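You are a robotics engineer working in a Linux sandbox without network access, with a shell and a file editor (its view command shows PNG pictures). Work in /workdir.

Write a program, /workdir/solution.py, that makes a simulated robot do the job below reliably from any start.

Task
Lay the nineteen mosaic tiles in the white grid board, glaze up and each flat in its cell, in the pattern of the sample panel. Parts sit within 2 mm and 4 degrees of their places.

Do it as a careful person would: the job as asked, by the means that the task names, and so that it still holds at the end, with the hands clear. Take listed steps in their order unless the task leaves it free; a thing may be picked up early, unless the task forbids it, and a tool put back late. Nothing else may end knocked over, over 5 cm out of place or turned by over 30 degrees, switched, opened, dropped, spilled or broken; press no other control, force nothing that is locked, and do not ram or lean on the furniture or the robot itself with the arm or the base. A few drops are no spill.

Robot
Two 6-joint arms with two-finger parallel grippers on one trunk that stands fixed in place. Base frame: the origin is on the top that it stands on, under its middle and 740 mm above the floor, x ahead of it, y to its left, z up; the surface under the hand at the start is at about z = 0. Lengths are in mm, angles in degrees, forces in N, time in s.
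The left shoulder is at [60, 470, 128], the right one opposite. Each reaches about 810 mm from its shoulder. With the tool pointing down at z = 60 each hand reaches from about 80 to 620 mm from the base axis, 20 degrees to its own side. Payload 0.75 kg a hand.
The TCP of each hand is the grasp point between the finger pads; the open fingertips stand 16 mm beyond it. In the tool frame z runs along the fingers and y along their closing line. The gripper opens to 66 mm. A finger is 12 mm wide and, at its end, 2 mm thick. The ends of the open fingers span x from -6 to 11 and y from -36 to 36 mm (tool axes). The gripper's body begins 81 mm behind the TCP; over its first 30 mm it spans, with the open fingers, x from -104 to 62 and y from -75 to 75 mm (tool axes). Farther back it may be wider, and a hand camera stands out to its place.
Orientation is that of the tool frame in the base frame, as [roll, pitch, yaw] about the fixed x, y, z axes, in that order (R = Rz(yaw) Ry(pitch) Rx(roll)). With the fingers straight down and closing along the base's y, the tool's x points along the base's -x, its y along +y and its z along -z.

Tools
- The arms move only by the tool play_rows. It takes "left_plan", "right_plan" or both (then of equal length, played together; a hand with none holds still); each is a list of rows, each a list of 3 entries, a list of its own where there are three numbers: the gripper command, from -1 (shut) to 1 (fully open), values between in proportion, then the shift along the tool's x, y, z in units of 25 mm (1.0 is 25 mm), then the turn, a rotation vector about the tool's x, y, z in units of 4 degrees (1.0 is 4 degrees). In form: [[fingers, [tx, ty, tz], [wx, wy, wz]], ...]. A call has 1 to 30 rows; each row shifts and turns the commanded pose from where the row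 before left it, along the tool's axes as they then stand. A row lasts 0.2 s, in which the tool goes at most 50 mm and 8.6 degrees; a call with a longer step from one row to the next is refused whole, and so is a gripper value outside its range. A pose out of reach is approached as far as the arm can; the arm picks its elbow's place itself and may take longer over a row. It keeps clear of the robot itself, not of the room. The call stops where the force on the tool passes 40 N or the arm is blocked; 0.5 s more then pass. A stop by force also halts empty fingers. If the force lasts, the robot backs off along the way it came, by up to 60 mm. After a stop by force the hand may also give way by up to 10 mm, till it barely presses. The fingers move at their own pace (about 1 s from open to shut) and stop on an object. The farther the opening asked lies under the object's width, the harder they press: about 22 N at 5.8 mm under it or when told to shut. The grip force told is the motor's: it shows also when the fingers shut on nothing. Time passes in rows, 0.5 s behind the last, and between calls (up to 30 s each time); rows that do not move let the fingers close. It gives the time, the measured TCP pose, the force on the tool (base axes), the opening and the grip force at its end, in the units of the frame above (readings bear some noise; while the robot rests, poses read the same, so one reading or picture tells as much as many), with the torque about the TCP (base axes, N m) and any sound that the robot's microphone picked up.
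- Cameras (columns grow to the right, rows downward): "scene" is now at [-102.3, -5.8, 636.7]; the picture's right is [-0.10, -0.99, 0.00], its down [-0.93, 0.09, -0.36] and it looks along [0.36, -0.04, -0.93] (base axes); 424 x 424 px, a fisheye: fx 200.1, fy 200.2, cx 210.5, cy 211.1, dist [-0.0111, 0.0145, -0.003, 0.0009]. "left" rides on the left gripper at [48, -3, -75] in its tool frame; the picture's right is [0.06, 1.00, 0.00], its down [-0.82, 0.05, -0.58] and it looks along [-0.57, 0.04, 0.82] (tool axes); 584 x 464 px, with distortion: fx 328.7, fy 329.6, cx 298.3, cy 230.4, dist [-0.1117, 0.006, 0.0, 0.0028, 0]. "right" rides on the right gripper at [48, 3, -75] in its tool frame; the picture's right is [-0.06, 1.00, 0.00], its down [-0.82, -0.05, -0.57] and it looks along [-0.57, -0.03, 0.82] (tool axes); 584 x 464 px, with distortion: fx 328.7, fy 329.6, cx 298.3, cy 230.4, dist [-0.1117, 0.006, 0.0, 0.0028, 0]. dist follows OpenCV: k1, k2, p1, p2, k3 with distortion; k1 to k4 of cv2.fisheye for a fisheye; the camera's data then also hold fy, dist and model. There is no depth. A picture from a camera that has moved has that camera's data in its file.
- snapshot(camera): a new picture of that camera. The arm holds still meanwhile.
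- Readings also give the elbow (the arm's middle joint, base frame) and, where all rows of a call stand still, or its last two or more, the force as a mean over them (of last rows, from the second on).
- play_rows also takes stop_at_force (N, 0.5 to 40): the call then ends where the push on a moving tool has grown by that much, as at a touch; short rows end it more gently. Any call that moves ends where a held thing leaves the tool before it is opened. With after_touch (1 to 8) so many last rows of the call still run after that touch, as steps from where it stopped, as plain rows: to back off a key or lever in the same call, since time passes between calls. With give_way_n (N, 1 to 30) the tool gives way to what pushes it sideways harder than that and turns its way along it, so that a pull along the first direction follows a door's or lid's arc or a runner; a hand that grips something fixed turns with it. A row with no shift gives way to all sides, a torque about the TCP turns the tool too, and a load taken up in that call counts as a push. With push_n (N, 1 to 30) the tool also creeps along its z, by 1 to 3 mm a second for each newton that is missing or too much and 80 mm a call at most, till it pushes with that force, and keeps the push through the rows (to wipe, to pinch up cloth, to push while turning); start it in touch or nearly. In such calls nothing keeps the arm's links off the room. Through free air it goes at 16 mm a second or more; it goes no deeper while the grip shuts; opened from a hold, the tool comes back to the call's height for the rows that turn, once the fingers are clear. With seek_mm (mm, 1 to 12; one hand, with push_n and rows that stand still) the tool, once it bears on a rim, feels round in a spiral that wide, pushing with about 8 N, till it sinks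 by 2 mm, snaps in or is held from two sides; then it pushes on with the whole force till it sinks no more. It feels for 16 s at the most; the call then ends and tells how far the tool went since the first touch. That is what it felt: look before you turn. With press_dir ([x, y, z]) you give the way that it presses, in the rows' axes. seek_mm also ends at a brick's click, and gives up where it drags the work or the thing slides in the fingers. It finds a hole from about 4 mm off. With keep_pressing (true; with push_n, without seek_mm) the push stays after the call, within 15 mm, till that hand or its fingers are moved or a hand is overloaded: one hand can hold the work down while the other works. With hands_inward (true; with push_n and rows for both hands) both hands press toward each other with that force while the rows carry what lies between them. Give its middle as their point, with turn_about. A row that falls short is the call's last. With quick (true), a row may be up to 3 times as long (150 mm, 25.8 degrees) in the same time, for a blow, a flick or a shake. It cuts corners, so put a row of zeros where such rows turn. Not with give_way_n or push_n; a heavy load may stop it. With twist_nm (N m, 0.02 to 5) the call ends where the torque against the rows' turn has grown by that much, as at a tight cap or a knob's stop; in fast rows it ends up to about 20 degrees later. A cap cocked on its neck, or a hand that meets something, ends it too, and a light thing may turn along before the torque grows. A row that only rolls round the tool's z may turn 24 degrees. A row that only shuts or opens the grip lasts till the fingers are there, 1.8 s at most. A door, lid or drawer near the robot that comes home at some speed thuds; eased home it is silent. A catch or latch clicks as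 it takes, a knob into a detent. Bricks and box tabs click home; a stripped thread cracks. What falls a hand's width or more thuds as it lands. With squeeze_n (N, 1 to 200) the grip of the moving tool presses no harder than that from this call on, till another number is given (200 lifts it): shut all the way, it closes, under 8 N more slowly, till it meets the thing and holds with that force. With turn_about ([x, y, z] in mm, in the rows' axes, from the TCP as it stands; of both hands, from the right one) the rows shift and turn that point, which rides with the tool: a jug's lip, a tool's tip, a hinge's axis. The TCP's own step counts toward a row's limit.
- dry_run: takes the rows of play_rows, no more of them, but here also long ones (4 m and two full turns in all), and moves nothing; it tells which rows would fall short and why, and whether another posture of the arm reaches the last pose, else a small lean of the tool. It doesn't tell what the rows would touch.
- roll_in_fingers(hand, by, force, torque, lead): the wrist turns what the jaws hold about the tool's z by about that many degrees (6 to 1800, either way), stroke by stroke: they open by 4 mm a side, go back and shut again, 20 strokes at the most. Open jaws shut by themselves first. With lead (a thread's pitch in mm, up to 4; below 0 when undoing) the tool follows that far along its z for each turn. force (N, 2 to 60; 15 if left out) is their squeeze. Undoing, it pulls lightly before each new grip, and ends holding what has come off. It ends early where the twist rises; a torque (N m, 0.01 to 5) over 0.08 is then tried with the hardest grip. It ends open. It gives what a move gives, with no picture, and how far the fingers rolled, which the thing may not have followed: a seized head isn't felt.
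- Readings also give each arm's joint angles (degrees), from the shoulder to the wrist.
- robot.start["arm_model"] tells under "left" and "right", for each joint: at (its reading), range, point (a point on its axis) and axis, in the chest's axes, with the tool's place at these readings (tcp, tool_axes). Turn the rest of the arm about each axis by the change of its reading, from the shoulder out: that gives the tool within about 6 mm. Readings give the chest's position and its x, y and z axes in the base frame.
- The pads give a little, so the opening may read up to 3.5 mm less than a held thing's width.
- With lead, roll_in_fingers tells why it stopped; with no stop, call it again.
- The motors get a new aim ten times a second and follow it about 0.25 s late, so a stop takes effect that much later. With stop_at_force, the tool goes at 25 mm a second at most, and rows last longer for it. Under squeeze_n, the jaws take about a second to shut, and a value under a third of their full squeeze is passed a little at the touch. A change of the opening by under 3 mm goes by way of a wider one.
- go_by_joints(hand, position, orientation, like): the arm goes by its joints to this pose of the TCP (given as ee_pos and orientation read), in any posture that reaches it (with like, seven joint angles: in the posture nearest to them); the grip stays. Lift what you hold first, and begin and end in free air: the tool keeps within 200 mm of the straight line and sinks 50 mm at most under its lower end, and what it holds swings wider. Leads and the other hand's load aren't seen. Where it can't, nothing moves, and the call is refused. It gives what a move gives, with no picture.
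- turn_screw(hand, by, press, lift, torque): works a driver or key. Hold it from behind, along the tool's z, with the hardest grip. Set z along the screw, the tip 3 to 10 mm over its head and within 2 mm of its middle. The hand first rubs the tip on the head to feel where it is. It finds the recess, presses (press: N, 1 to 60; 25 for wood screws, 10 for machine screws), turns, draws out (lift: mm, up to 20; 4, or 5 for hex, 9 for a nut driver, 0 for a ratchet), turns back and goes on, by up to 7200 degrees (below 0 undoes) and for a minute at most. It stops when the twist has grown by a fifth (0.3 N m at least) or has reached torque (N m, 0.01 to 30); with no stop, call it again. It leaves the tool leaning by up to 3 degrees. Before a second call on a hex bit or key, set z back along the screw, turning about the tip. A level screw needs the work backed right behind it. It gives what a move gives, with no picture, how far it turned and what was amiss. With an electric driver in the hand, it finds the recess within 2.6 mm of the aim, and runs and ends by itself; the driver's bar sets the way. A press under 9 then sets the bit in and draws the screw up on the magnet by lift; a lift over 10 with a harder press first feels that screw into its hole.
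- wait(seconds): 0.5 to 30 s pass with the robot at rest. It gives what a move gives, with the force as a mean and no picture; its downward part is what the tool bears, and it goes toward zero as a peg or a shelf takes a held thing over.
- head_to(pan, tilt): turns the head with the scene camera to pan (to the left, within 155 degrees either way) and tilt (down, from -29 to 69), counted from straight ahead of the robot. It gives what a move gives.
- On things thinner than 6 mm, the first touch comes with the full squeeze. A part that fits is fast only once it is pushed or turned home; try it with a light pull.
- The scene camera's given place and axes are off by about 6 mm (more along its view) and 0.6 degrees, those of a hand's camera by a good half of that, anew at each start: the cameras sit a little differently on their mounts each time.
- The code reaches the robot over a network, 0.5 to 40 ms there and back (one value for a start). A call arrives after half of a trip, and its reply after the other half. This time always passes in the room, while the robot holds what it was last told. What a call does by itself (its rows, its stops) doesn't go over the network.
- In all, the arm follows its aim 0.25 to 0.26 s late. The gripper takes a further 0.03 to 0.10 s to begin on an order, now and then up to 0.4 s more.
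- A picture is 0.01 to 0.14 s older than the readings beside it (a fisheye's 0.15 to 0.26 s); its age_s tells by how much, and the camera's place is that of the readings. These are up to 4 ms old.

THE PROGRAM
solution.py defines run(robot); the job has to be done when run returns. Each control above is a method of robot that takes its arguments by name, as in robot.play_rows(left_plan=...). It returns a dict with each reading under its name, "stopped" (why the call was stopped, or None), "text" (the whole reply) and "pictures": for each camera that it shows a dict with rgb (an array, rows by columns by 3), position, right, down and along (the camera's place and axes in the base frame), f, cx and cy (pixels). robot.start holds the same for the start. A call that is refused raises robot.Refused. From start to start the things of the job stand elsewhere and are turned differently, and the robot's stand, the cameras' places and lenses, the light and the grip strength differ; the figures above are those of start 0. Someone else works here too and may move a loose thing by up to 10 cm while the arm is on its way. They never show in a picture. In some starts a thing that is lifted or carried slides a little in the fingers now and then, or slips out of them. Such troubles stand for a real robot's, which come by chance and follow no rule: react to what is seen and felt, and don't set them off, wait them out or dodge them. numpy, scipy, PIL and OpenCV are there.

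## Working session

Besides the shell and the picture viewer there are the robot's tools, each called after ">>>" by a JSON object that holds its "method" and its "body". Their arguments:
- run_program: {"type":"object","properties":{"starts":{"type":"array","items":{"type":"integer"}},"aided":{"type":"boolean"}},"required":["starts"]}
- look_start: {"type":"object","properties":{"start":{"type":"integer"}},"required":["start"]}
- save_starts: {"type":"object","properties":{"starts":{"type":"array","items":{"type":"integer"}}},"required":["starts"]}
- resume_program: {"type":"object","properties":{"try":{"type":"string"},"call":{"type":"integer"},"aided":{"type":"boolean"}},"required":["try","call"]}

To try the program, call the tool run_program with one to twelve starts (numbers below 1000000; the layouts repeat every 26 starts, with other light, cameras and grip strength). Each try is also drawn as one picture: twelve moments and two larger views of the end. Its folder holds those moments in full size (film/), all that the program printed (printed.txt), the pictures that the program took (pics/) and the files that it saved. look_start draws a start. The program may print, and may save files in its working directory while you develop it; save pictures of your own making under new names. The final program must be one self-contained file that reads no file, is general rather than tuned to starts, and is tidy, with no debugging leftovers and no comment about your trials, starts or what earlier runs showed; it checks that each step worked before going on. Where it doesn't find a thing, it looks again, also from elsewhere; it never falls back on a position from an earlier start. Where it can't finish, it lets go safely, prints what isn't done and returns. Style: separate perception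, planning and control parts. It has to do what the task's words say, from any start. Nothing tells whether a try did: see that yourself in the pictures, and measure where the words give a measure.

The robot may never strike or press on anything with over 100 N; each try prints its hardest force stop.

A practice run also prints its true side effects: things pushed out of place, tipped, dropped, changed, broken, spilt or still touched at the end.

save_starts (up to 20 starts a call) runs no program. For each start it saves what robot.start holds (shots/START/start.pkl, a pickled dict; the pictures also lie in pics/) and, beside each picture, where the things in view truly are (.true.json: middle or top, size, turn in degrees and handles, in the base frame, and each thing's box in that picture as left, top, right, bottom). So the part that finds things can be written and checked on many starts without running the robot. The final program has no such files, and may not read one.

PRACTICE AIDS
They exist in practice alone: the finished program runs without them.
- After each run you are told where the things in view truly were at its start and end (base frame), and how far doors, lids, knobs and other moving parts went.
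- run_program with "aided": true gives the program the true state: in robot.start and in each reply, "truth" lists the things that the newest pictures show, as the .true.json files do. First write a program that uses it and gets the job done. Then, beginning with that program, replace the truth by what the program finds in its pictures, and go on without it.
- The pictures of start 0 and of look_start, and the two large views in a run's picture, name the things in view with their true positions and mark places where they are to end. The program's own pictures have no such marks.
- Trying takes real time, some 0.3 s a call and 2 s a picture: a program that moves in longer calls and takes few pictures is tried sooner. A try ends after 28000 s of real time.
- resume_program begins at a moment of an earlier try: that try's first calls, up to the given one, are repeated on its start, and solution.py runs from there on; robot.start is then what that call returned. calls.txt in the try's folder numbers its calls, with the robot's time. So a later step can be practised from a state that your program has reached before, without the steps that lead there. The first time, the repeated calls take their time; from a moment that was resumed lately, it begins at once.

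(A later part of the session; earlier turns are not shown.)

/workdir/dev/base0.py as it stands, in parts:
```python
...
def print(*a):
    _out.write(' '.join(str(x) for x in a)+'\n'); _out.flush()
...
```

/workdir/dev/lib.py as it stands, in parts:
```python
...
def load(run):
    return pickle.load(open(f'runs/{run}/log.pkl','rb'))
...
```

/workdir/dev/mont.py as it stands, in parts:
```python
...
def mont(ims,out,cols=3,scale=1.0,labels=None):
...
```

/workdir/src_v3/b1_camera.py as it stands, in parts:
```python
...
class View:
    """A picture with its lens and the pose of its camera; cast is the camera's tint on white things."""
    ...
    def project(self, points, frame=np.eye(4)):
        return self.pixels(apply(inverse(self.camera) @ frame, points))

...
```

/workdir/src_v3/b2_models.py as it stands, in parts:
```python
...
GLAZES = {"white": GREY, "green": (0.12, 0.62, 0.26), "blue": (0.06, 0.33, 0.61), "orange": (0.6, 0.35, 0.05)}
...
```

```bash
cd /workdir; sed -n 290,540p src/e_task.py; cat dev/logger.py dev/lib.py dev/t44.py dev/t45.py; ps aux | grep python
```

```text
        """Finds the carried tile's pose in the fingers; returns the picture with that tile masked."""
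        view = arm.look()
        held = fit_held(view, arm.tool, self.load.held, self.load.tile.colour, settled) if arm.holds_tile else None
        if held is None:
            raise Setback("the tile in the fingers can't be made out")
        self.load.held = held
        view.hide(TILE_BODY, arm.tool @ held, 4)
        trace('held', arm, held)
        return view

    def see_board(self, view, doubtful=()):
        fit = locate_board(view, self.board, self.laid, 10, doubtful)
        if fit is None:
            self.find_board_again()
            fit = locate_board(view, self.board, self.laid, 40, doubtful)
        if fit is None:
            raise Setback("the board can't be made out from the hand")
        self.board = fit.frame
        trace('board', fit.frame[:3, 3], round(yaw_of(fit.frame) / DEG, 2), round(tilt_of(fit.frame) / DEG, 2))

    def lay(self, arm, cell):
        """Carries the held tile to a cell, guides it over the middle by sight and lets it go."""
        self.rise(arm)
        self.see_load(arm)
        cost, twist = self.planner.best_drop(arm.side, self.board, seat(cell), self.load.held, self.obstacles, 1)
        if np.isinf(cost) or tilt_of(self.load.held) > 40 * DEG:
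            raise Setback("a tile can't be laid the way it is held")
        spot = seat(cell) @ turn(2, twist) @ shift(z=RELEASE_GAP)
        self.travel(arm, lifted(self.board @ spot @ inverse(self.load.held)))
        low = False
        for attempt in range(8):
            self.see_board(self.see_load(arm, low))
            held = self.load.held
            miss = difference(arm.tool @ held, self.board @ spot)
            aside, low = np.hypot(*miss[:2]), False
            trace('lay', attempt, miss * [1, 1, 1, 57.3, 57.3, 57.3])
            slack = 1 + 0.1 * attempt
            if aside + 10 * abs(miss[5]) < 0.95 * slack and abs(miss[2]) < 1.3 * slack and np.hypot(*miss[3:5]) < 2.5 * DEG:
                trace('RELEASE', miss * [1, 1, 1, 57.3, 57.3, 57.3])
                return self.let_go(arm)
            target = self.board @ spot @ inverse(held)
            if aside > 30 or self.planner.strain(arm.side, target, slack=1.5) == np.inf:
                raise Setback("the board is no longer where it was")
            if aside > 4 or np.linalg.norm(miss[3:]) > 6 * DEG:
                if miss[2] < 10:
                    arm.glide(shift(z=12) @ arm.tool, 6)
                arm.glide(shift(z=16) @ target)
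                arm.settle(shift(z=16) @ target, held, (1.5, 2.0, 1.5 * DEG, 1.5 * DEG), 3)
                continue
            if miss[2] > 6:
                arm.glide(shift(z=3) @ target, 7)
            arm.settle(target, held, (0.65, 1.0, 1.5 * DEG, 1.0 * DEG), 6)
            low = True
        raise Setback("a tile doesn't come to rest over its place")

    def let_go(self, arm):
        arm.open_to(RELEASE_OPENING)
        self.load = None

    def withdraw(self, arm):
        arm.glide(shift(z=14) @ arm.tool, 5)
        arm.opening = arm.FULL_OPENING
        arm.glide(lifted(shift(z=8) @ arm.tool))

    def set_down(self, arm, tool, tile):
        """Lowers the held tile onto a surface, which also levels it; tile is its record as it then lies."""
        self.travel(arm, lifted(tool))
        arm.glide(shift(z=5) @ tool, 6)
        arm.settle(shift(z=1.5) @ tool, pose(FINGERTIP), (2.5, 1.5, 3 * DEG, 3 * DEG), 3)
        self.let_go(arm)
        self.tiles.append(tile)
        self.withdraw(arm)

    def set_aside(self, arm, spots):
        """Sets the held tile down on the best of these relay spots, or else where it was picked up."""
        load = self.load
        relay = self.planner.set_down(arm.side, self.board, spots, load.grip, self.obstacles)
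        if relay is None:
            load.tile.setbacks.append(load.tool)
            return self.set_down(arm, load.tool, load.tile)
        spot, tool = relay
        self.set_down(arm, tool, Tile(self.board @ spot, load.tile.colour, np.inf))
        self.notice(arm.look(), self.tiles[-1].place)

    def deliver(self, arm, cell):
        """Lays the held tile in a cell. One that slips out over the cell counts as laid till checked."""
        colour = self.load.tile.colour
        for attempts_left in (2, 1, 0):
            try:
                self.lay(arm, cell)
                break
            except Setback as setback:
                trace('SETBACK', 'lay:', setback)
                aside = np.linalg.norm(apply(arm.tool, FINGERTIP)[:2] - (self.board @ seat(cell))[:2, 3])
                if not arm.holds_tile and aside < 20:
                    self.load = None
                    break
                if not arm.holds_tile or not attempts_left:
                    raise
        self.laid[cell] = colour
        self.unchecked.add(cell)
        self.withdraw(arm)

    # ---------------------------------------------------------------- checking and mending

    def look_twice(self, cell, distance, swing):
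        """Pictures of a cell from two directions, each with the board's pose in it."""
        sights, eye = [], None
        for facing in (swing, None):
            view = self.look_at((self.board @ seat(cell))[:3, 3], distance, facing, eye)
            if view is None:
                raise Setback("a cell can't be looked at")
            self.see_board(view, [cell])
            sights.append((view, self.board))
            eye = view.camera[:3, 3]
        return sights

    def nudge(self, cell, offset):
        """Rests the shut fingers on a tile that has caught on a rib, and draws it into its cell."""
        arm, place = self.arms[self.active], self.board @ seat(cell)
        way = -unit((place @ offset - place)[:3, 3] * [1, 1, 0]) * (np.hypot(*offset[:2, 3]) + 2.5)
        touch = min((tool_down((place @ offset)[:3, 3], yaw_of(arm.tool) + k * 30 * DEG, pitch) @ pose(-FINGERTIP)
                     for k in (0, 1, -1, 2, -2, 3, -3, 4, -4) for pitch in PITCHES[:5]),
                    key=lambda tool: self.planner.strain(arm.side, tool, lifted(tool)) + tilt_of(tool))
        if np.isinf(self.planner.strain(arm.side, touch, lifted(touch))):
            return
        arm.open_to(0)
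        self.travel(arm, lifted(touch))
        arm.glide(shift(z=6) @ touch)
        arm.settle(shift(z=4) @ touch, pose(FINGERTIP), (2.0, 1.5, 3 * DEG, 5 * DEG), 2)
        arm.follow([pose(way * share) @ shift(z=-depth) @ touch
                    for share, depth in ((0, 0), (0, 3), (0, 5), (0, 5), (0.3, 5), (0.6, 5), (1, 5), (1, 5))])
        trace('NUDGED', way, difference(arm.tool, touch)[:3])
        self.withdraw(arm)

    def bed_in(self, cell):
        """Makes sure that a tile lies flat in its cell; one that won't counts as loose again."""
        colour, nudges = self.laid[cell], 0
        for swing in (None, 0, 50 * DEG, -50 * DEG, 0):
            sights = self.look_twice(cell, 160 + 15 * (self.troubles % 5), swing)
            offset = seating(sights, cell, colour)
            trace('seating', cell, colour, offset, self)
            if is_seated(offset, 1 + 0.1 * nudges):
                self.unchecked -= {other for other in self.unchecked if other == cell or (
                    shows_depth(sights, other) and is_seated(seating(sights, other, self.laid[other]), 1))}
                return
            if offset is None and swing is not None or nudges == 3:
                break
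            if offset is not None:
                self.nudge(cell, offset)
                nudges += 1
        self.unchecked.remove(cell)
        del self.laid[cell]
        if offset is not None:
            self.tiles.append(Tile(self.board @ seat(cell) @ offset, colour, np.inf))
        self.notice(sights[-1][0])
        raise Setback("a tile doesn't lie flat in its cell")

    def recover(self):
        """After a setback: sets down what is held, gets the hand clear, and looks for a tile that has left it."""
        arm = self.arms[self.active or SIDES[0]]
        arm.trim[:] = 0
        if self.load and arm.holds_tile:
            from_corner = any(np.linalg.norm((self.board @ spot)[:3, 3] - self.load.tile.place) < 30 for spot in RELAY_SPOTS)
            return self.set_aside(arm, [] if from_corner else self.planner.free_spots(self.board, self.obstacles))
        lost, self.load = self.load, None
        self.rise(arm)
        if arm.opening < arm.FULL_OPENING:
            arm.open_to(arm.FULL_OPENING)
        self.tiles = [tile for tile in self.tiles if len(tile.setbacks) < DISTRUST or not self.over_cells(tile.place)]
        view = lost and self.look_at(np.r_[arm.tool[:2, 3], TILE_LEVEL], 240, None)
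        if view:
            self.notice(view)

    # ---------------------------------------------------------------- the whole

    def step(self):
        """Checks a tile that has been laid, or else moves the next one."""
        if self.unchecked:
            return self.bed_in(min(self.unchecked))
        if self.missing() - self.unfound:
            self.search()
        move = self.planner.next_move(self.board, self.wanted, self.tiles, self.laid)
        if move is None:
            self.tiles, self.unfound = [], Counter()
            self.troubles += PATIENCE // 3
            raise Setback("no tile can be brought to an open cell")
        trace('MOVE', len(self.laid), move.side, move.tile.colour, move.tile.place, 'tilt', round(tilt_of(move.tile.frame) / DEG), 'grip', round(move.grip.pitch / DEG), move.grip.slide, round(move.grip.twist / DEG), 'cell', move.cell, 'cost', round(move.cost, 1))
        arm = self.use(move.side)
        try:
            if not self.take_aim(arm, move):
                return
            self.pick(arm, move)
        except Setback:
            move.tile.setbacks.append(move.tile.frame @ move.grip.tool)
            raise
        if move.cell is None:
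            self.set_aside(arm, [move.spot])
        else:
            self.deliver(arm, move.cell)

    def persist(self):
        """Goes on step by step till all tiles are laid and checked, or no more progress is made."""
        best, upset = len(self.laid) - len(self.unchecked), False
        while (self.wanted or self.unchecked) and self.troubles < PATIENCE:
            try:
                self.recover() if upset else self.step()
                upset = False
            except Setback as setback:
                trace('SETBACK', setback)
                self.last_setback, upset = setback, True
            done = len(self.laid) - len(self.unchecked)
            self.troubles, best = (0, done) if done > best else (self.troubles + 1, best)
        if self.wanted or self.unchecked:
            raise self.last_setback

    def work(self):
        self.prepare()
        self.persist()
        self.unchecked = set(self.laid)
        trace('REVIEW')
        self.persist()

    def clear_hands(self):
        for _ in range(3):
            try:
                self.recover()
                return self.use(None)
            except Setback as setback:
                print(f"While clearing the hands: {setback}.")

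    def report(self):
        if self.pattern is None or self.wanted or self.unchecked:
            print(f"Not done: {len(CELLS) - len(self.laid)} tiles aren't laid, {len(self.unchecked)} aren't checked.")
        else:
            print(f"All {len(CELLS)} tiles lie flat in their cells.")


def run(robot):
    job = Job(robot)
    try:
        job.work()
    except (Setback, robot.Refused) as setback:
        print(f"Gave up: {setback}.")
    job.clear_hands()
    job.report()
    trace('end', job)


import pickle, time, traceback
_out=open('out.txt','w'); _t0=time.time()
np.set_printoptions(suppress=True,linewidth=220,precision=1)
LOG=dict(moves=[],looks=[],truth=[],texts=[]); _calls=[0]; _truth=[None]
def say(*a):
    _out.write(f'[{_calls[0]}] '+' '.join(str(x) for x in a)+'\n'); _out.flush()
def trace(tag,*a):
    if tag=='move':
        s,start,wanted,kind=a
        LOG['moves'].append(dict(call=_calls[0],side=s.side,tag=kind,start=start,wanted=wanted,q=s.q,aim=s.kin.joints(s.aim),heading=s.heading.copy(),trim=s.trim.copy()))
    elif tag=='look':
        s,v=a; j=_job[0]
        LOG['looks'].append(dict(call=_calls[0],side=s.side,camera=v.camera.copy(),tool=s.tool,reading=s.reading,width=s.width,opening=s.opening,cast=s.cast,balanced=True,truth=_truth[0],board=j.board,laid=dict(j.laid),notes=[],lens=dict(f=v.focal[0],fy=v.focal[1],cx=v.centre[0],cy=v.centre[1],dist=v.distortion),png=cv2.imencode('.png',np.clip(v.rgb+.5,0,255).astype(np.uint8))[1].tobytes()))
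    elif tag=='reply':
        t=a[0]['text']
        if a[0]['stopped'] or 'short' in t or 'sound' in t or 'heard' in t: say('TEXT',' | '.join(l for l in t.split('\n') if not l.startswith(('left_','right_','chest','head','t:')))[:400])
    elif tag=='tile':
        t=a[0]; best=''
        if _truth[0]:
            T=[x for x in _truth[0] if x['name']=='mosaic tile']
            if T:
                x=min(T,key=lambda x:np.linalg.norm(t.place-x['centre'])); best=f"err {(t.frame@shift(z=-5.25))[:3,3]-x['centre']} true tilt {x['tilt']}"
        say('  tile',t.colour,t.place,round(tilt_of(t.frame)/DEG),'d',round(t.distance),best)
    elif tag=='held':
        s,h=a; p=apply(inverse(h),FINGERTIP)
        LOG['looks'][-1]['held']=h
        say('  held tips',p,'pitch',round(np.arctan2(h[0,2],-h[2,2])/DEG,1),'roll',round(h[1,2]/DEG,1),'yaw',round(wrap(np.arctan2(h[1,1],h[1,0]),60*DEG)/DEG,1),'w',s.width)
    elif tag=='seating':
        cell,colour,off,j=a; tr=''
        LOG['looks'][-1]['seating']=(cell,colour,off,j.board.copy())
        if _truth[0]:
            T=[x for x in _truth[0] if x['name']=='mosaic tile']; p=(j.board@seat(cell))[:3,3]
            if T:
                x=min(T,key=lambda x:np.linalg.norm(p-x['centre'])); tr=f"true {x['centre']} tilt {x['tilt']}"
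        say('SEATING',cell,colour,None if off is None else f'{off[:3,3]} {rotation_vector(off)/DEG}',tr)
    elif tag=='end':
        say('END',len(a[0].laid),round(time.time()-_t0),'s real',round(time.process_time()),'s cpu')
    else:
        if LOG['looks']: LOG['looks'][-1]['notes'].append((tag,[x if isinstance(x,(int,float,str,np.ndarray,np.generic)) else str(x) for x in a]))
        say(('' if tag.isupper() else '  ')+tag,*a)
class _Robot:
    def __init__(s,r): s._r=r
    def __getattr__(s,k):
        f=getattr(s._r,k)
        if k in('start','Refused'): return f
        def g(**kw):
            r=f(**kw); _calls[0]+=1
            if k=='snapshot': _truth[0]=r.get('truth')
            return r
        return g
_job=[None]; _init=Job.__init__
def _ji(self,r): _job[0]=self; _init(self,r)
Job.__init__=_ji
_run=run
def run(robot):
    try: _run(_Robot(robot))
    except Exception: say('CRASH',traceback.format_exc()); raise
    finally: pickle.dump(LOG,open('log.pkl','wb'))
import pickle,sys,glob,os,time
sys.path.insert(0,'dev'); from mont import mont
def trace(*a): pass
for f in sorted(glob.glob('src/[abc]*.py')): exec(compile(open(f).read(),f,'exec'))
np.set_printoptions(suppress=True,linewidth=200,precision=2)
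def toolof(r,h): return pose(r[h+'_ee_pos'],Rotation.from_euler('xyz',r[h+'_orientation'],degrees=True).as_matrix())
def draw(view,fits,scale=1,gamma=.75,crop=None,mask=True):
    im=(255*(view.rgb[...,::-1]/255)**gamma).astype(np.uint8)
    im=cv2.resize(im,None,fx=scale,fy=scale,interpolation=cv2.INTER_CUBIC)
    if mask:
        cs,_=cv2.findContours(cv2.resize(view.hidden,None,fx=scale,fy=scale,interpolation=0),cv2.RETR_LIST,cv2.CHAIN_APPROX_NONE); cv2.drawContours(im,cs,-1,(255,0,255),1)
    for f in fits:
        if f is None or not len(f.edges): continue
        for p,s in zip(view.project(f.edges.inner,f.frame),f.support):
            cv2.circle(im,tuple(np.round(((p+.5)*scale-.5)*16).astype(int).tolist()),20,(0,int(255*s),int(255*(1-s))) ,-1,cv2.LINE_AA,4)
    if crop is not None: im=im[int(crop[1]*scale):int(crop[3]*scale),int(crop[0]*scale):int(crop[2]*scale)]
    return im
import json
def load(run):
    return pickle.load(open(f'runs/{run}/log.pkl','rb'))
def view_of(run,x):
    if 'png' in x:
        j=dict(x['lens'],rgb=cv2.imdecode(np.frombuffer(x['png'],np.uint8),1),position=np.zeros(3),right=[1,0,0],down=[0,1,0],along=[0,0,1]); v=View(j,1.0 if x.get('balanced') else x['cast']); v.camera=x['camera'].copy(); hide_fingers(v,x['tool'],x['width']); return v
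    b=f"runs/{run}/pics/{x['call']:03d}_{x['side']}"; j=json.load(open(b+'.json')); j=j.get('camera',j) if isinstance(j.get('camera'),dict) else j
    j['rgb']=cv2.imread(b+'.png')[...,::-1]; v=View(j); v.camera=x['camera'].copy(); hide_fingers(v,x['tool'],x['width']); return v
def look(L,call): return [x for x in L['looks'] if x['call']==call][0]
# collect colour samples from the 013 logs
exec(open('dev/lib.py').read())
import re
out=[]
PTS=np.concatenate([np.zeros((1,3))]+[hexagon(r) for r in (6,12,18)]+[FLATS*r for r in (10,16,21)])
for run in sorted(glob.glob('runs/013_start*'))[int(sys.argv[1])::2]:
    run=run[5:]; L=load(run); moves=[(int(m[1]),m[2]) for l in open(f'runs/{run}/out.txt') if (m:=re.match(r'\[(\d+)\] MOVE \d+ \w+ (\w+)',l))]
    tilecalls={int(m[1]) for l in open(f'runs/{run}/out.txt') if (m:=re.match(r'\[(\d+)\]   tile ',l))}
    for x in L['looks']:
        v=None
        def add(kind,frame,colour):
            px=v.project(PTS,frame); seen=v.sees(px)
            if seen.sum()<20: return
            cs,ss=surroundings(v,frame)
            out.append(dict(run=run,call=x['call'],kind=kind,colour=colour,place=frame[:3,3],pix=v.sample(px)[seen],ground=np.percentile(cs[ss].max(1),75) if ss.any() else 150,top=np.percentile(v.rgb[::4,::4].min(2)[v.hidden[::4,::4]==0],[75,90,97]),d=np.linalg.norm(frame[:3,3]-v.camera[:3,3])))
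        if 'held' in x:
            v=view_of(run,x); add('held',x['tool']@x['held'],[c for k,c in moves if k<=x['call']][-1])
        elif 'seating' in x:
            v=view_of(run,x)
            for c,col in x['laid'].items(): add('laid',x['seating'][3]@seat(c),col)
        elif x['call'] in tilecalls:
            v=view_of(run,x)
            for t in find_tiles(v,lambda f,c:np.linalg.norm(f[:2,3]-x['board'][:2,3])>175 and not(f[0,3]>480 and abs(f[1,3]-90)<190)): add('loose',t.frame,t.colour)
pickle.dump(out,open(f'dev/colours{sys.argv[1]}.pkl','wb'))
exec(open('dev/lib.py').read())
def table_edge(view, outward, nearest, span):
    distances = np.arange(nearest - 10, 900, 2.5)
    points = distances[:, None, None] * outward + np.linspace(*span, 60)[:, None] * np.abs(outward)[[1, 0, 2]]
    logs = np.log(view.sample(view.project(points)) + 20)
    step = np.linalg.norm(np.median(logs[8:] - logs[:-8], 1), axis=1)
    return distances[4:-4],step
for run in sorted(glob.glob('runs/01[36]_start*')):
    b=run+'/pics/004_scene'; j=json.load(open(b+'.json')); j=j.get('camera',j) if isinstance(j.get('camera'),dict) else j
    j['rgb']=cv2.imread(b+'.png')[...,::-1]; v=View(j); s=run[5:].ljust(12)
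    for o,n,sp in (((0,1,0),570,(0,650)),((0,-1,0),520,(0,650)),((1,0,0),620,(-500,550))):
        d,st=table_edge(v,np.array(o,float),n,sp); pk=[i for i in range(1,len(d)-1) if st[i]==st[max(i-6,0):i+7].max() and st[i]>0.06]
        s+=' | '+' '.join(f'{d[i]:.0f}:{st[i]:.2f}' for i in pk[:3]).ljust(28)
    print(s)
agent     5694  0.0  0.0   4320  2652 ?        S    21:11   0:00 grep python
```

```bash
cd /workdir; sed -i "s#glob.glob('runs/01\[36\]_start\*')#glob.glob('runs/01[36]_start*')#; s#b=run+'/pics/004_scene';#b=[f for f in sorted(glob.glob(run+'/pics/*_scene.json')) if '000_' not in f][0][:-5];#" dev/t45.py; python3 dev/t45.py; cat dev/t43.py | head -30
```

```text
013_start0   | 608:0.06 705:0.83            | 548:1.54 662:0.09            | 698:0.07 752:0.18           
013_start11  | 645:0.87                     | 540:0.08 645:1.32            | 740:0.07 778:0.22           
013_start12  | 588:0.07 615:0.07 638:0.07   | 530:1.54 640:0.09 840:0.07   | 690:0.08 745:0.31           
013_start13  | 585:0.11 630:0.07 728:0.91   | 548:1.55 662:0.09 868:0.07   | 692:0.08 758:0.28           
013_start2   | 582:0.22 648:0.07 755:0.94   | 540:1.57 652:0.10 855:0.08   | 685:0.06 725:0.09 750:0.28  
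013_start20  | 572:0.17 632:0.07 728:0.80   | 535:1.39 648:0.10 858:0.08   | 678:0.06 735:0.30           
013_start4   | 595:0.06 628:0.09 738:0.83   | 542:1.42 658:0.09 855:0.08   | 698:0.09 728:0.12 758:0.26  
013_start5   | 660:0.88                     | 592:1.49 705:0.08            | 675:0.07 740:0.29           
013_start6   | 582:0.13 742:0.86            | 555:1.58 672:0.08            | 632:0.10 725:0.06 785:0.33  
013_start7   | 602:0.10 760:0.88            | 530:1.57 640:0.09 845:0.06   | 642:0.06 762:0.24           
013_start8   | 648:0.15 688:0.83            | 590:1.33 702:0.07            | 622:0.07 662:0.07 770:0.23  
013_start9   | 572:0.16 632:0.06 692:0.12   | 532:1.55 642:0.09 842:0.07   | 692:0.08 755:0.24           
016_start13  | 585:0.13 628:0.07 730:0.87   | 548:1.53 660:0.09 870:0.07   | 695:0.09 750:0.33           
016_start15  | 580:0.11 635:0.06 738:0.89   | 528:1.45 640:0.09 835:0.06   | 690:0.07 740:0.32           
016_start16  | 575:0.08 592:0.08 642:0.06   | 538:1.56 650:0.09 848:0.08   | 760:0.25                    
016_start17  | 602:0.14 760:0.80            | 528:1.49 640:0.11 835:0.08   | 712:0.27                    
016_start18  | 598:0.07 682:0.84            | 590:1.54 705:0.07            | 695:0.06 718:0.07 765:0.22  
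016_start19  | 580:0.07 645:0.15 682:0.94   | 588:1.58 700:0.08            | 640:0.10 692:0.09 720:0.15  
016_start2   | 582:0.25 650:0.07 755:0.93   | 540:1.57 652:0.09 848:0.07   | 688:0.06 750:0.29           
016_start21  | 622:0.87                     | 550:0.10 642:1.29            | 725:0.09 752:0.29           
016_start22  | 648:0.96                     | 525:0.09 628:1.45 738:0.06   | 720:0.09 750:0.21           
016_start23  | 662:0.15 698:0.95            | 570:1.50 682:0.08            | 640:0.11 692:0.07 748:0.33  
016_start4   | 628:0.09 738:0.84            | 545:1.40 658:0.10 858:0.06   | 698:0.08 730:0.11 760:0.22  
016_start9   | 572:0.16 635:0.06 730:0.88   | 532:1.55 642:0.09            | 690:0.08 755:0.26           
exec(open('dev/lib.py').read())
T=pickle.load(open('dev/layouts.pkl','rb')); ims=[]; labs=[]
for s in range(26):
    st=pickle.load(open(f"shots/{s}/start.pkl",'rb')); v=View(st['pictures']['scene'])
    X,Y=np.meshgrid(np.arange(800,-300,-5.),np.arange(900,-900,-5.),indexing='ij')
    im=v.sample(v.project(np.dstack([X,Y,0*X])),v.rgb); 
    e=[]
    for x in (-20,200,450):
        i=int((800-x)/5); row=im[i-3:i+4].mean(0); r=row[:,0]/(row[:,2]+5); ys=Y[0]
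        k=np.flatnonzero((r>2.6)&(ys>480)); e.append(int(ys[k].min()) if len(k) else None)
    tiles=[t['centre'] for t in T[s][0] if 'tile' in t['name']]
    print(s,e,'max tile y',max(t[1] for t in tiles),'min',min(t[1] for t in tiles),'maxx',max(t[0] for t in tiles),'start elbow',st['left_elbow'][1],st['right_elbow'][1],'hand',st['left_ee_pos'][1],st['right_ee_pos'][1])
    im=(255*(im[...,::-1]/255)**.75).astype(np.uint8)
    for y in (605,-605): cv2.line(im,(int((900-y)/5),0),(int((900-y)/5),220),(255,0,255),1)
    if s in(0,1,5,10,11,14,17,18,20,21,22,24): ims.append(im); labs.append(str(s))
mont(ims,'v/a.png',4,1,labs)
```

```bash
cd /workdir; cat dev/t41.py; python3 - <<'E'
import pickle
T=pickle.load(open('dev/layouts.pkl','rb'))
for s in range(26):
    tiles=[t['centre'] for t in T[s][0] if 'tile' in t['name']]
    print(s,len(tiles),'ymax',max(t[1] for t in tiles),'ymin',min(t[1] for t in tiles),'xmax',max(t[0] for t in tiles),'xmin',min(t[0] for t in tiles), [(t['name'],t['centre']) for t in T[s][0] if 'panel' in t['name'] or 'board' in t['name']])
E
grep -n "TEXT\|SETBACK" runs/016_start21/out.txt | head -30
```

```text
exec(open('dev/lib.py').read())
K={'left':Kinematics((60,470,128)),'right':Kinematics((60,-470,128))}
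rng=np.random.default_rng(0)
def test(name,gen,n=40):
    out=[]; bad=[]
    for i in range(n):
        P=Planner(K,shift(596,rng.uniform(40,150))@PANEL); p,tilt=gen(P); P.widen(np.array(p)); a=rng.uniform(0,6.28)
        f=pose(p)@turn(2,a)@turn(0,tilt*DEG)@turn(2,-a+rng.uniform(0,1.05)); t=Tile(f,'white',0)
        board=shift(330,100,16)@turn(2,rng.uniform(-.2,.2))
        m=P.moves_to(9,board,[t],[f]); c=min((x.cost for x in m),default=np.inf); out.append(c)
        if c>25: bad.append((np.round(p).astype(int).tolist(),round(P.panel[1,3]),tilt,round(a/DEG),round(c,1),len(P.grips(t,[f]))))
    print(name,np.round(np.percentile(np.minimum(out,99),[25,50,75,90]),1),len(bad)); [print('    ',b) for b in bad]
def near_panel(sign,lo,hi,tilt=0,xmax=645):
    def g(P):
        while 1:
            p=np.array((rng.uniform(520,xmax),P.panel[1,3]+sign*rng.uniform(lo,hi),10.5+tilt/2))
            if min(np.linalg.norm(p[:2]-k.shoulder[:2]) for k in K.values())<690: return p,tilt
    return g
def foot(sign,tilt=0):
    def g(P):
        a=rng.uniform(-1.3,1.0)*sign; r=rng.uniform(128,140); return (60+r*np.cos(a),sign*470+r*np.sin(a),10.5+tilt/2),tilt
    return g
test('left of panel',near_panel(1,188,215)); test('right of panel',near_panel(-1,188,230))
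test('left lean',near_panel(1,195,260,20)); test('right lean',near_panel(-1,200,330,20))
test('foot',foot(1)); test('foot lean',foot(1,20))
0 15 ymax 546.0 ymin -403.0 xmax 624.0 xmin 191.0 [('grid board', [363.0, 96.0, 10.0])]
1 15 ymax 577.0 ymin -407.0 xmax 561.0 xmin 142.0 [('grid board', [313.0, 93.0, 10.0])]
2 15 ymax 521.0 ymin -399.0 xmax 639.0 xmin 194.0 [('grid board', [319.0, 104.0, 10.0])]
3 15 ymax 426.0 ymin -413.0 xmax 506.0 xmin 152.0 [('grid board', [303.0, 81.0, 10.0])]
4 15 ymax 594.0 ymin -411.0 xmax 555.0 xmin 149.0 [('grid board', [295.0, 75.0, 10.0])]
5 15 ymax 532.0 ymin -452.0 xmax 607.0 xmin 194.0 [('grid board', [321.0, 35.0, 10.0])]
6 15 ymax 603.0 ymin -398.0 xmax 639.0 xmin 198.0 [('grid board', [363.0, 96.0, 10.0])]
7 15 ymax 562.0 ymin -406.0 xmax 593.0 xmin 193.0 [('grid board', [337.0, 96.0, 10.0])]
8 15 ymax 551.0 ymin -455.0 xmax 621.0 xmin 186.0 [('grid board', [288.0, 37.0, 10.0])]
9 15 ymax 601.0 ymin -403.0 xmax 574.0 xmin 188.0 [('grid board', [363.0, 96.0, 10.0])]
10 15 ymax 603.0 ymin -411.0 xmax 563.0 xmin 186.0 [('grid board', [344.0, 102.0, 10.0])]
11 15 ymax 487.0 ymin -505.0 xmax 587.0 xmin 191.0 [('grid board', [363.0, -4.0, 10.0])]
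12 15 ymax 600.0 ymin -411.0 xmax 601.0 xmin 192.0 [('grid board', [333.0, 99.0, 10.0])]
13 15 ymax 506.0 ymin -391.0 xmax 627.0 xmin 191.0 [('grid board', [336.0, 93.0, 10.0])]
14 15 ymax 578.0 ymin -389.0 xmax 637.0 xmin 199.0 [('grid board', [359.0, 89.0, 10.0])]
15 15 ymax 601.0 ymin -405.0 xmax 565.0 xmin 186.0 [('grid board', [357.0, 101.0, 10.0])]
16 15 ymax 593.0 ymin -429.0 xmax 567.0 xmin 188.0 [('grid board', [308.0, 77.0, 10.0])]
17 14 ymax 544.0 ymin -402.0 xmax 531.0 xmin 139.0 [('grid board', [257.0, 111.0, 10.0])]
18 15 ymax 536.0 ymin -455.0 xmax 565.0 xmin 184.0 [('grid board', [363.0, 46.0, 10.0])]
19 15 ymax 547.0 ymin -461.0 xmax 620.0 xmin 189.0 [('grid board', [363.0, 46.0, 10.0])]
20 15 ymax 525.0 ymin -400.0 xmax 565.0 xmin 187.0 [('grid board', [253.0, 114.0, 10.0])]
21 15 ymax 528.0 ymin -545.0 xmax 575.0 xmin 186.0 [('grid board', [322.0, 20.0, 10.0])]
22 15 ymax 502.0 ymin -513.0 xmax 581.0 xmin 185.0 [('grid board', [292.0, -10.0, 10.0])]
23 15 ymax 566.0 ymin -460.0 xmax 623.0 xmin 187.0 [('grid board', [317.0, 60.0, 10.0])]
24 15 ymax 587.0 ymin -323.0 xmax 577.0 xmin 188.0 [('grid board', [345.0, 100.0, 10.0])]
25 15 ymax 597.0 ymin -458.0 xmax 570.0 xmin 183.0 [('grid board', [344.0, 89.0, 10.0])]
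75:[58] SETBACK a tile can't be made out from close by
179:[158] SETBACK a tile is no longer where it was
359:[331] TEXT right joints allow a turn about the tool's z of: [220.0, -130.0] | stopped in row 7 (right hand): the held thing left the tool; the commanded pose is now the measured one
360:[333] SETBACK lay: the right arm was stopped: stopped in row 7 (right hand): the held thing left the tool; the commanded pose is now the measured one
361:[333] SETBACK the right arm was stopped: stopped in row 7 (right hand): the held thing left the tool; the commanded pose is now the measured one
423:[384] TEXT left joints allow a turn about the tool's z of: [170.0, -170.0] | the left upper arm leant on something, up to 42 N | hardest press of base, trunk or arm so far: 39 N | stops so far: 1 | stopped in row 12 (left hand): the arm was blocked (upper arm on something outside); the commanded pose is now the measured one
424:[386] SETBACK the left arm was stopped: stopped in row 12 (left hand): the arm was blocked (upper arm on something outside); the commanded pose is now the measured one
464:[419] SETBACK the left arm fell short of its aim
465:[420] TEXT left joints allow a turn about the tool's z of: [170.0, -180.0] | hardest press of base, trunk or arm so far: 39 N | stops so far: 2, the hardest at 40 N | stopped in row 4 (left hand): the force on the tool passed its limit at 40 N (the readings are from after the stop); the commanded pose is now the measured one
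466:[422] SETBACK the left arm was stopped: stopped in row 4 (left hand): the force on the tool passed its limit at 40 N (the readings are from after the stop); the commanded pose is now the measured one
517:[453] TEXT left joints allow a turn about the tool's z of: [170.0, -170.0] | hardest press of base, trunk or arm so far: 39 N | stops so far: 3, the hardest at 40 N | stopped in row 8 (left hand): the force on the tool passed its limit at 40 N (the readings are from after the stop); the commanded pose is now the measured one
518:[455] SETBACK the left arm was stopped: stopped in row 8 (left hand): the force on the tool passed its limit at 40 N (the readings are from after the stop); the commanded pose is now the measured one
565:[498] SETBACK the left arm fell short of its aim
566:[499] TEXT left joints allow a turn about the tool's z of: [170.0, -180.0] | hardest press of base, trunk or arm so far: 39 N | stops so far: 4, the hardest at 40 N | stopped in row 4 (left hand): the force on the tool passed its limit at 40 N (the readings are from after the stop); the commanded pose is now the measured one
567:[501] SETBACK the left arm was stopped: stopped in row 4 (left hand): the force on the tool passed its limit at 40 N (the readings are from after the stop); the commanded pose is now the measured one
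623:[538] TEXT left joints allow a turn about the tool's z of: [150.0, -190.0] | hardest press of base, trunk or arm so far: 39 N | stops so far: 5, the hardest at 40 N | stopped in row 5 (left hand): the force on the tool passed its limit at 40 N (the readings are from after the stop); the commanded pose is now the measured one
624:[540] SETBACK the left arm was stopped: stopped in row 5 (left hand): the force on the tool passed its limit at 40 N (the readings are from after the stop); the commanded pose is now the measured one
625:[541] TEXT left joints allow a turn about the tool's z of: [160.0, -190.0] | hardest press of base, trunk or arm so far: 39 N | stops so far: 6, the hardest at 40 N | stopped in row 5 (left hand): the force on the tool passed its limit at 40 N (the readings are from after the stop); the commanded pose is now the measured one
626:[543] SETBACK the left arm was stopped: stopped in row 5 (left hand): the force on the tool passed its limit at 40 N (the readings are from after the stop); the commanded pose is now the measured one
677:[576] TEXT left joints allow a turn about the tool's z of: [170.0, -170.0] | the left upper arm leant on something, up to 68 N | hardest press of base, trunk or arm so far: 67 N | stops so far: 7, the hardest at 40 N | stopped in row 9 (left hand): the arm was blocked (upper arm on something outside); the commanded pose is now the measured one
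678:[578] SETBACK the left arm was stopped: stopped in row 9 (left hand): the arm was blocked (upper arm on something outside); the commanded pose is now the measured one
1081:[952] SETBACK lay: a tile doesn't come to rest over its place
```

```bash
cd /workdir; rm -f v/a.png; cat > dev/t46.py <<'E'
exec(open('dev/lib.py').read())
ims=[];labs=[]
for run in ['016_start21','016_start17','016_start19','013_start6']:
    b=[f for f in sorted(glob.glob('runs/'+run+'/pics/*_scene.json')) if '000_' not in f][0][:-5]
    j=json.load(open(b+'.json')); j=j.get('camera',j) if isinstance(j.get('camera'),dict) else j
    j['rgb']=cv2.imread(b+'.png')[...,::-1]; v=View(j)
    im=cv2.resize((255*(v.rgb[...,::-1]/255)**.75).astype(np.uint8),None,fx=1.6,fy=1.6)
    for x in (700,750,800):
        for p in v.project(np.array([(x,y,0) for y in range(-600,700,50)],float)): cv2.circle(im,tuple((p*1.6).astype(int).tolist()),1,(255,0,255),-1)
    ims.append(im); labs.append(run)
mont(ims,'v/a.png',2,1,labs)
E
python3 dev/t46.py
```

```text
(no output)
```

View /workdir/v/a.png

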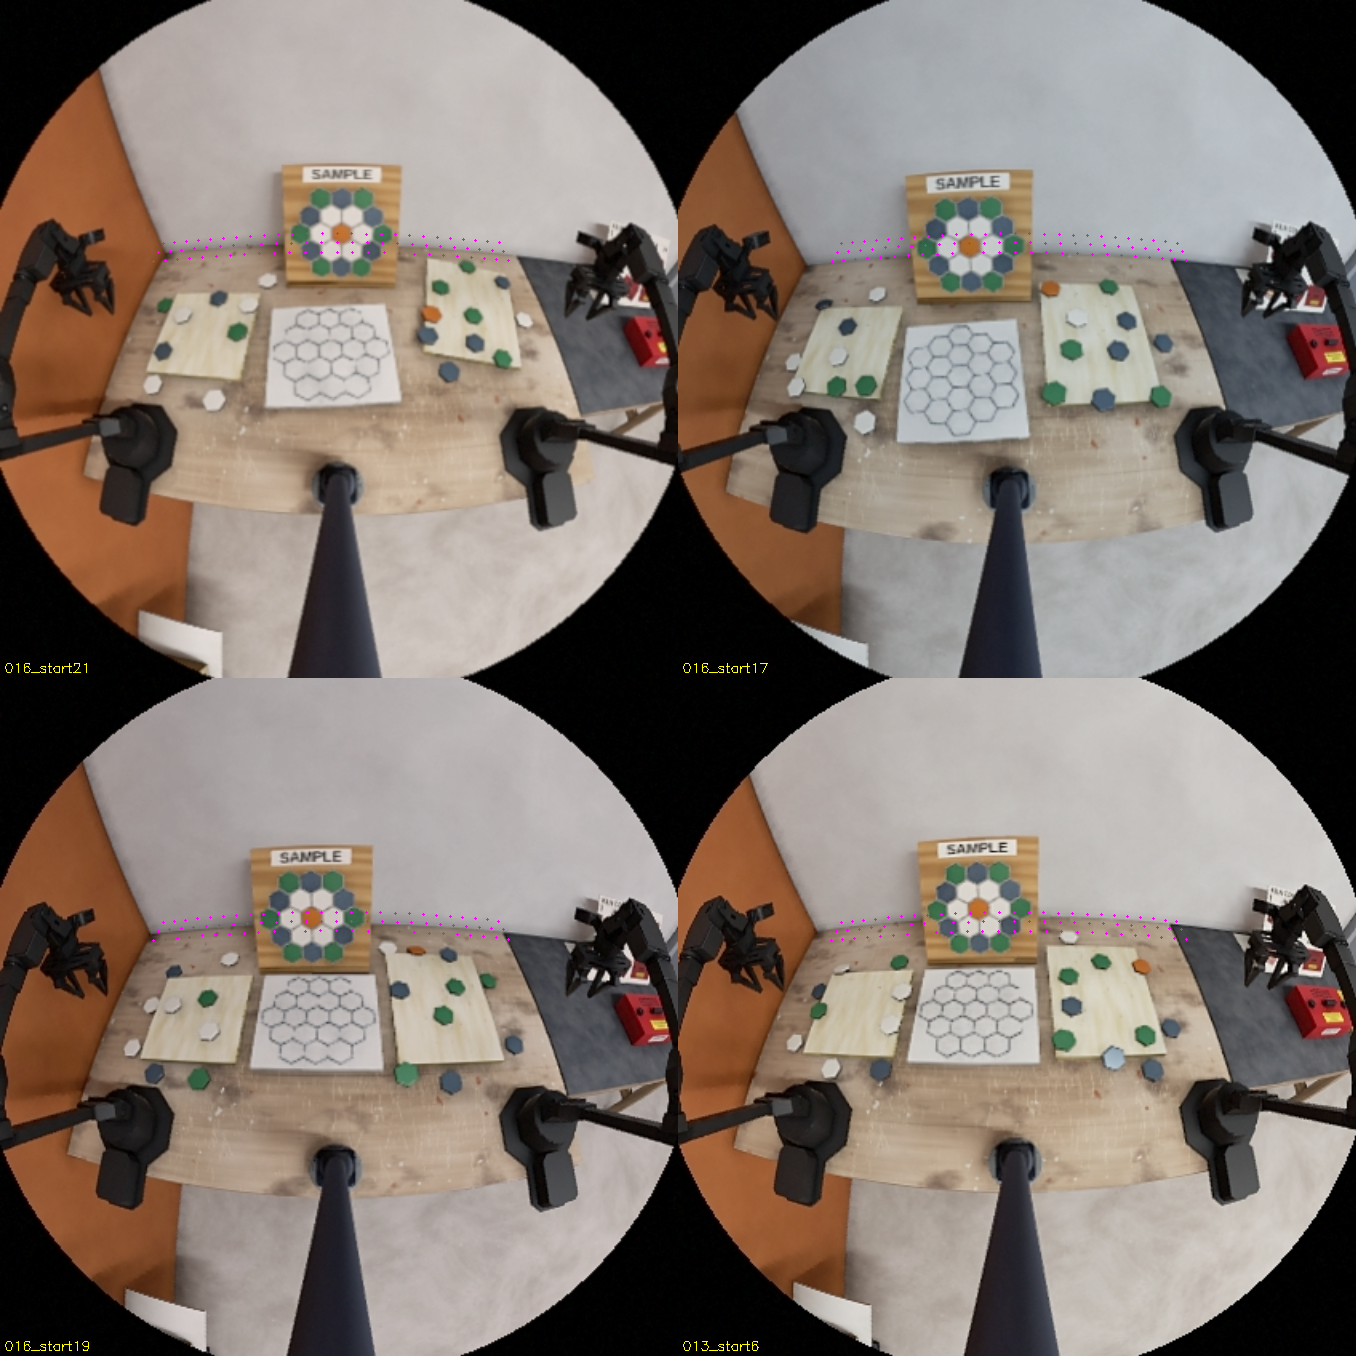

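```bash
cd /workdir; ls -la dev/colours*.pkl; cat > dev/t47.py <<'E'
exec(open('dev/lib.py').read())
S=sum((pickle.load(open(f,'rb')) for f in glob.glob('dev/colours?.pkl')),[])
print(Counter((s['kind'],s['colour']) for s in S))
def feats(s):
    p=s['pix']; m=np.median(p,0); lo=p[np.argsort(p.sum(1))[:len(p)//4]].mean(0)
    return m,lo
for kind in ('loose','held','laid'):
  for col in GLAZES:
    T=[s for s in S if s['kind']==kind and s['colour']==col]
    if not T: continue
    M=np.array([feats(s)[0] for s in T]); L=np.array([feats(s)[1] for s in T]); G=np.array([s['ground'] for s in T]); top=np.array([s['top'] for s in T])
    q=[0,1,10,50,90,99,100]
    print(kind,col,len(T))
    for n,a in (('g/r',L[:,1]/L[:,0]),('b/r',L[:,2]/L[:,0]),('g/b',L[:,1]/L[:,2]),('g/ground',L[:,1]/G/1.1),('g/top90',L[:,1]/top[:,1])): print('    ',n.ljust(9),np.percentile(a,q))
E
python3 dev/t47.py
```

```text
-rw-r--r-- 1 agent agent 1686661 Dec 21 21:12 dev/colours0.pkl
-rw-r--r-- 1 agent agent 1626150 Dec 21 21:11 dev/colours1.pkl
Counter({('laid', 'white'): 1026, ('laid', 'blue'): 823, ('laid', 'green'): 763, ('loose', 'white'): 417, ('loose', 'blue'): 391, ('held', 'blue'): 373, ('loose', 'green'): 363, ('held', 'white'): 354, ('held', 'green'): 331, ('laid', 'orange'): 187, ('loose', 'orange'): 53, ('held', 'orange'): 50})
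loose white 417
     g/r       [0.7  0.83 0.94 0.98 0.99 1.2  1.28]
     b/r       [0.47 0.67 0.87 0.95 0.98 1.17 1.29]
     g/b       [0.86 0.91 1.02 1.03 1.07 1.24 1.65]
     g/ground  [0.41 0.46 0.88 0.96 1.27 1.42 1.85]
     g/top90   [0.12 0.45 0.92 1.06 1.18 1.34 1.41]
loose green 363
     g/r       [1.29 1.5  1.93 2.22 2.4  2.56 2.81]
     b/r       [1.04 1.17 1.29 1.41 1.52 1.62 1.63]
     g/b       [1.17 1.2  1.46 1.56 1.66 1.87 2.  ]
     g/ground  [0.34 0.38 0.42 0.5  0.65 0.8  0.91]
     g/top90   [0.24 0.3  0.45 0.55 0.68 0.83 0.95]
loose blue 391
     g/r       [0.8  0.95 1.17 1.25 1.3  1.35 1.37]
     b/r       [0.62 0.92 1.37 1.51 1.6  1.7  1.75]
     g/b       [0.78 0.79 0.81 0.83 0.86 1.06 1.29]
     g/ground  [0.02 0.19 0.3  0.36 0.45 0.68 1.79]
     g/top90   [0.01 0.22 0.32 0.39 0.48 0.77 0.88]
loose orange 53
     g/r       [0.47 0.47 0.49 0.51 0.56 0.58 0.58]
     b/r       [0.11 0.12 0.15 0.18 0.23 0.29 0.31]
     g/b       [1.85 1.99 2.25 2.84 3.34 4.05 4.36]
     g/ground  [0.19 0.25 0.36 0.43 0.55 0.59 0.59]
     g/top90   [0.2  0.28 0.38 0.46 0.56 0.59 0.59]
held white 354
     g/r       [0.62 0.7  0.89 0.93 0.98 1.   1.01]
     b/r       [0.42 0.53 0.8  0.86 0.94 0.98 0.99]
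     g/b       [1.01 1.02 1.04 1.09 1.12 1.34 1.5 ]
     g/ground  [0.28 0.32 0.42 0.49 0.84 0.98 1.09]
     g/top90   [0.34 0.37 0.45 0.53 0.87 1.   1.02]
held green 331
     g/r       [1.79 1.96 2.24 2.56 3.14 3.57 3.75]
     b/r       [1.   1.08 1.24 1.48 1.65 1.95 2.01]
     g/b       [1.4  1.46 1.59 1.71 2.15 2.45 2.66]
     g/ground  [0.14 0.15 0.19 0.33 0.44 0.53 0.57]
     g/top90   [0.16 0.17 0.19 0.35 0.47 0.56 0.63]
held blue 373
     g/r       [0.97 1.01 1.15 1.27 1.35 1.43 1.46]
     b/r       [1.09 1.13 1.38 1.54 1.72 1.85 1.9 ]
     g/b       [0.75 0.76 0.78 0.82 0.85 0.9  0.92]
     g/ground  [0.08 0.09 0.12 0.2  0.29 0.46 0.52]
     g/top90   [0.09 0.1  0.12 0.21 0.33 0.53 0.56]
held orange 50
     g/r       [0.37 0.37 0.39 0.43 0.48 0.54 0.55]
     b/r       [0.05 0.05 0.07 0.1  0.16 0.27 0.31]
     g/b       [1.78 2.   3.05 4.16 5.82 7.61 7.74]
     g/ground  [0.13 0.13 0.17 0.26 0.33 0.46 0.49]
     g/top90   [0.14 0.14 0.17 0.24 0.32 0.55 0.62]
laid white 1026
     g/r       [0.91 0.94 0.97 0.99 1.   1.01 1.02]
     b/r       [0.82 0.87 0.93 0.96 0.98 0.99 1.01]
     g/b       [1.   1.01 1.02 1.03 1.05 1.08 1.12]
     g/ground  [0.69 0.76 0.87 0.92 1.22 1.91 2.17]
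     g/top90   [0.59 0.67 0.83 0.98 1.03 1.07 1.15]
laid green 763
     g/r       [1.18 1.25 1.74 2.14 2.32 2.42 2.51]
     b/r       [0.94 1.   1.15 1.32 1.46 1.56 1.58]
     g/b       [1.04 1.07 1.42 1.6  1.73 1.81 2.07]
     g/ground  [0.26 0.32 0.38 0.47 0.66 0.88 1.06]
     g/top90   [0.24 0.28 0.36 0.47 0.58 0.86 0.96]
laid blue 823
     g/r       [1.01 1.05 1.12 1.22 1.28 1.32 1.34]
     b/r       [1.13 1.17 1.28 1.44 1.56 1.64 1.69]
     g/b       [0.79 0.8  0.81 0.84 0.88 0.94 0.96]
     g/ground  [0.16 0.22 0.26 0.32 0.51 0.75 0.85]
     g/top90   [0.17 0.21 0.26 0.33 0.46 0.9  1.04]
laid orange 187
     g/r       [0.38 0.42 0.46 0.49 0.59 0.8  0.85]
     b/r       [0.07 0.08 0.1  0.16 0.34 0.69 0.79]
     g/b       [1.07 1.15 1.76 3.04 4.68 5.67 6.25]
     g/ground  [0.19 0.24 0.32 0.37 0.44 0.66 0.72]
     g/top90   [0.19 0.23 0.32 0.42 0.53 0.8  0.86]
```

```bash
cd /workdir; cat > dev/t48.py <<'E'
exec(open('dev/lib.py').read())
S=sum((pickle.load(open(f,'rb')) for f in glob.glob('dev/colours?.pkl')),[])
q=[0,1,10,50,90,99,100]
W=800; im=np.full((W,3*W//2*1+0,3),255,np.uint8)
cols=dict(white=(120,120,120),green=(0,170,0),blue=(255,0,0),orange=(0,120,255))
ims=[]
for kind in ('loose','held','laid'):
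  im=np.full((700,600,3),255,np.uint8)
  def P(x,y): return (int(300+x*500),int(350-y*500))
  for g in np.arange(-.6,.61,.1):
      cv2.line(im,P(g,-.7),P(g,.7),(225,225,225) if abs(g)>.01 else (0,0,0)); cv2.line(im,P(-.7,g),P(.7,g),(225,225,225) if abs(g)>.01 else (0,0,0))
  for s in S:
    if s['kind']!=kind: continue
    m=np.median(s['pix'],0); x=np.log(m[1]/m[0]); y=np.log(m[2]/m[1])
    cv2.circle(im,P(np.clip(x,-.58,.58),np.clip(y,-.68,.68)),2,cols[s['colour']],-1)
    if kind=='loose' and (s['colour']=='white' and (abs(x+.02)>.07 or abs(y+.03)>.07) or s['colour']=='blue' and y<.08): print(s['run'],s['call'],s['colour'],s['place'].round(),m.round(),round(s['ground']),round(s['d']))
  ims.append(im)
cv2.imwrite('v/a.png',np.hstack(ims))
E
rm -f v/a.png; python3 dev/t48.py
```

```text
013_start12 99 white [523. 565.  19.] [158. 144. 131.] 142 208
013_start12 236 white [523. 565.  18.] [169. 152. 138.] 148 246
013_start2 234 white [391. 596.  15.] [152. 137. 126.] 101 305
013_start2 367 white [ 219. -300.    8.] [211. 241. 227.] 251 167
013_start2 397 white [382. 579.  19.] [164. 148. 136.] 168 461
013_start2 401 white [ 221. -298.   10.] [219. 253. 238.] 255 355
013_start2 448 white [ 220. -299.    8.] [191. 230. 212.] 250 272
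013_start2 450 white [ 201. -135.   14.] [251. 197. 154.] 200 327
013_start2 476 white [388. 595.  19.] [157. 141. 129.] 94 381
013_start2 509 white [ 356. -378.    2.] [191. 227. 210.] 180 321
013_start2 539 white [505. 404.  14.] [155. 135. 115.] 162 460
013_start2 555 white [-101. -724.   20.] [201. 183. 177.] 208 479
013_start2 788 white [ 391. -133.   19.] [239. 255. 255.] 251 219
013_start2 816 white [ 221. -319.   14.] [168. 198. 185.] 170 400
013_start2 987 blue [420. -66.  20.] [162. 154. 145.] 255 427
013_start6 79 white [215. 319.  15.] [143. 153. 168.] 164 422
013_start6 353 white [ 218. -227.   17.] [72. 78. 89.] 143 252
013_start6 436 blue [ -35. -299.   24.] [83. 75. 67.] 136 382
013_start8 710 blue [ 392. -136.   20.] [145. 141. 134.] 231 400
013_start11 225 blue [287. 163.  23.] [94. 79. 66.] 199 392
013_start11 328 blue [ 453. -172.   22.] [121. 117. 110.] 193 333
013_start13 40 white [508. 566.  22.] [125. 105.  92.] 117 329
013_start13 42 white [508. 567.  21.] [134. 115. 102.] 135 382
013_start13 87 white [506. 566.  21.] [133. 113.  99.] 145 262
013_start13 339 white [508. 566.  21.] [123. 104.  92.] 131 168
013_start13 479 white [425. 296.  10.] [113.  99.  66.] 186 440
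013_start13 833 blue [446. -83.  20.] [141. 138. 132.] 213 409
013_start20 114 white [ 232. -137.   17.] [146. 163. 176.] 170 517
013_start20 307 white [337. 601.   8.] [169. 154. 142.] 104 270
013_start20 394 white [ 337. -137.   25.] [183. 205. 196.] 215 198
013_start5 202 white [ 410. -322.   19.] [187. 206. 223.] 217 242
013_start7 38 white [270. 566.  24.] [170. 153. 143.] 138 400
013_start7 42 white [270. 566.  20.] [162. 144. 134.] 158 332
013_start7 78 white [200. 497.  17.] [52. 51. 59.] 82 442
013_start7 290 white [  42. -356.   23.] [ 91.  99. 106.] 90 454
013_start7 686 white [272. 567.  21.] [164. 146. 136.] 182 165
013_start9 60 white [313. -84.  10.] [105.  95.  72.] 176 517
013_start9 628 white [338. 568.  25.] [148. 129. 118.] 137 245
013_start9 630 white [339. 568.  23.] [145. 127. 116.] 164 169
```

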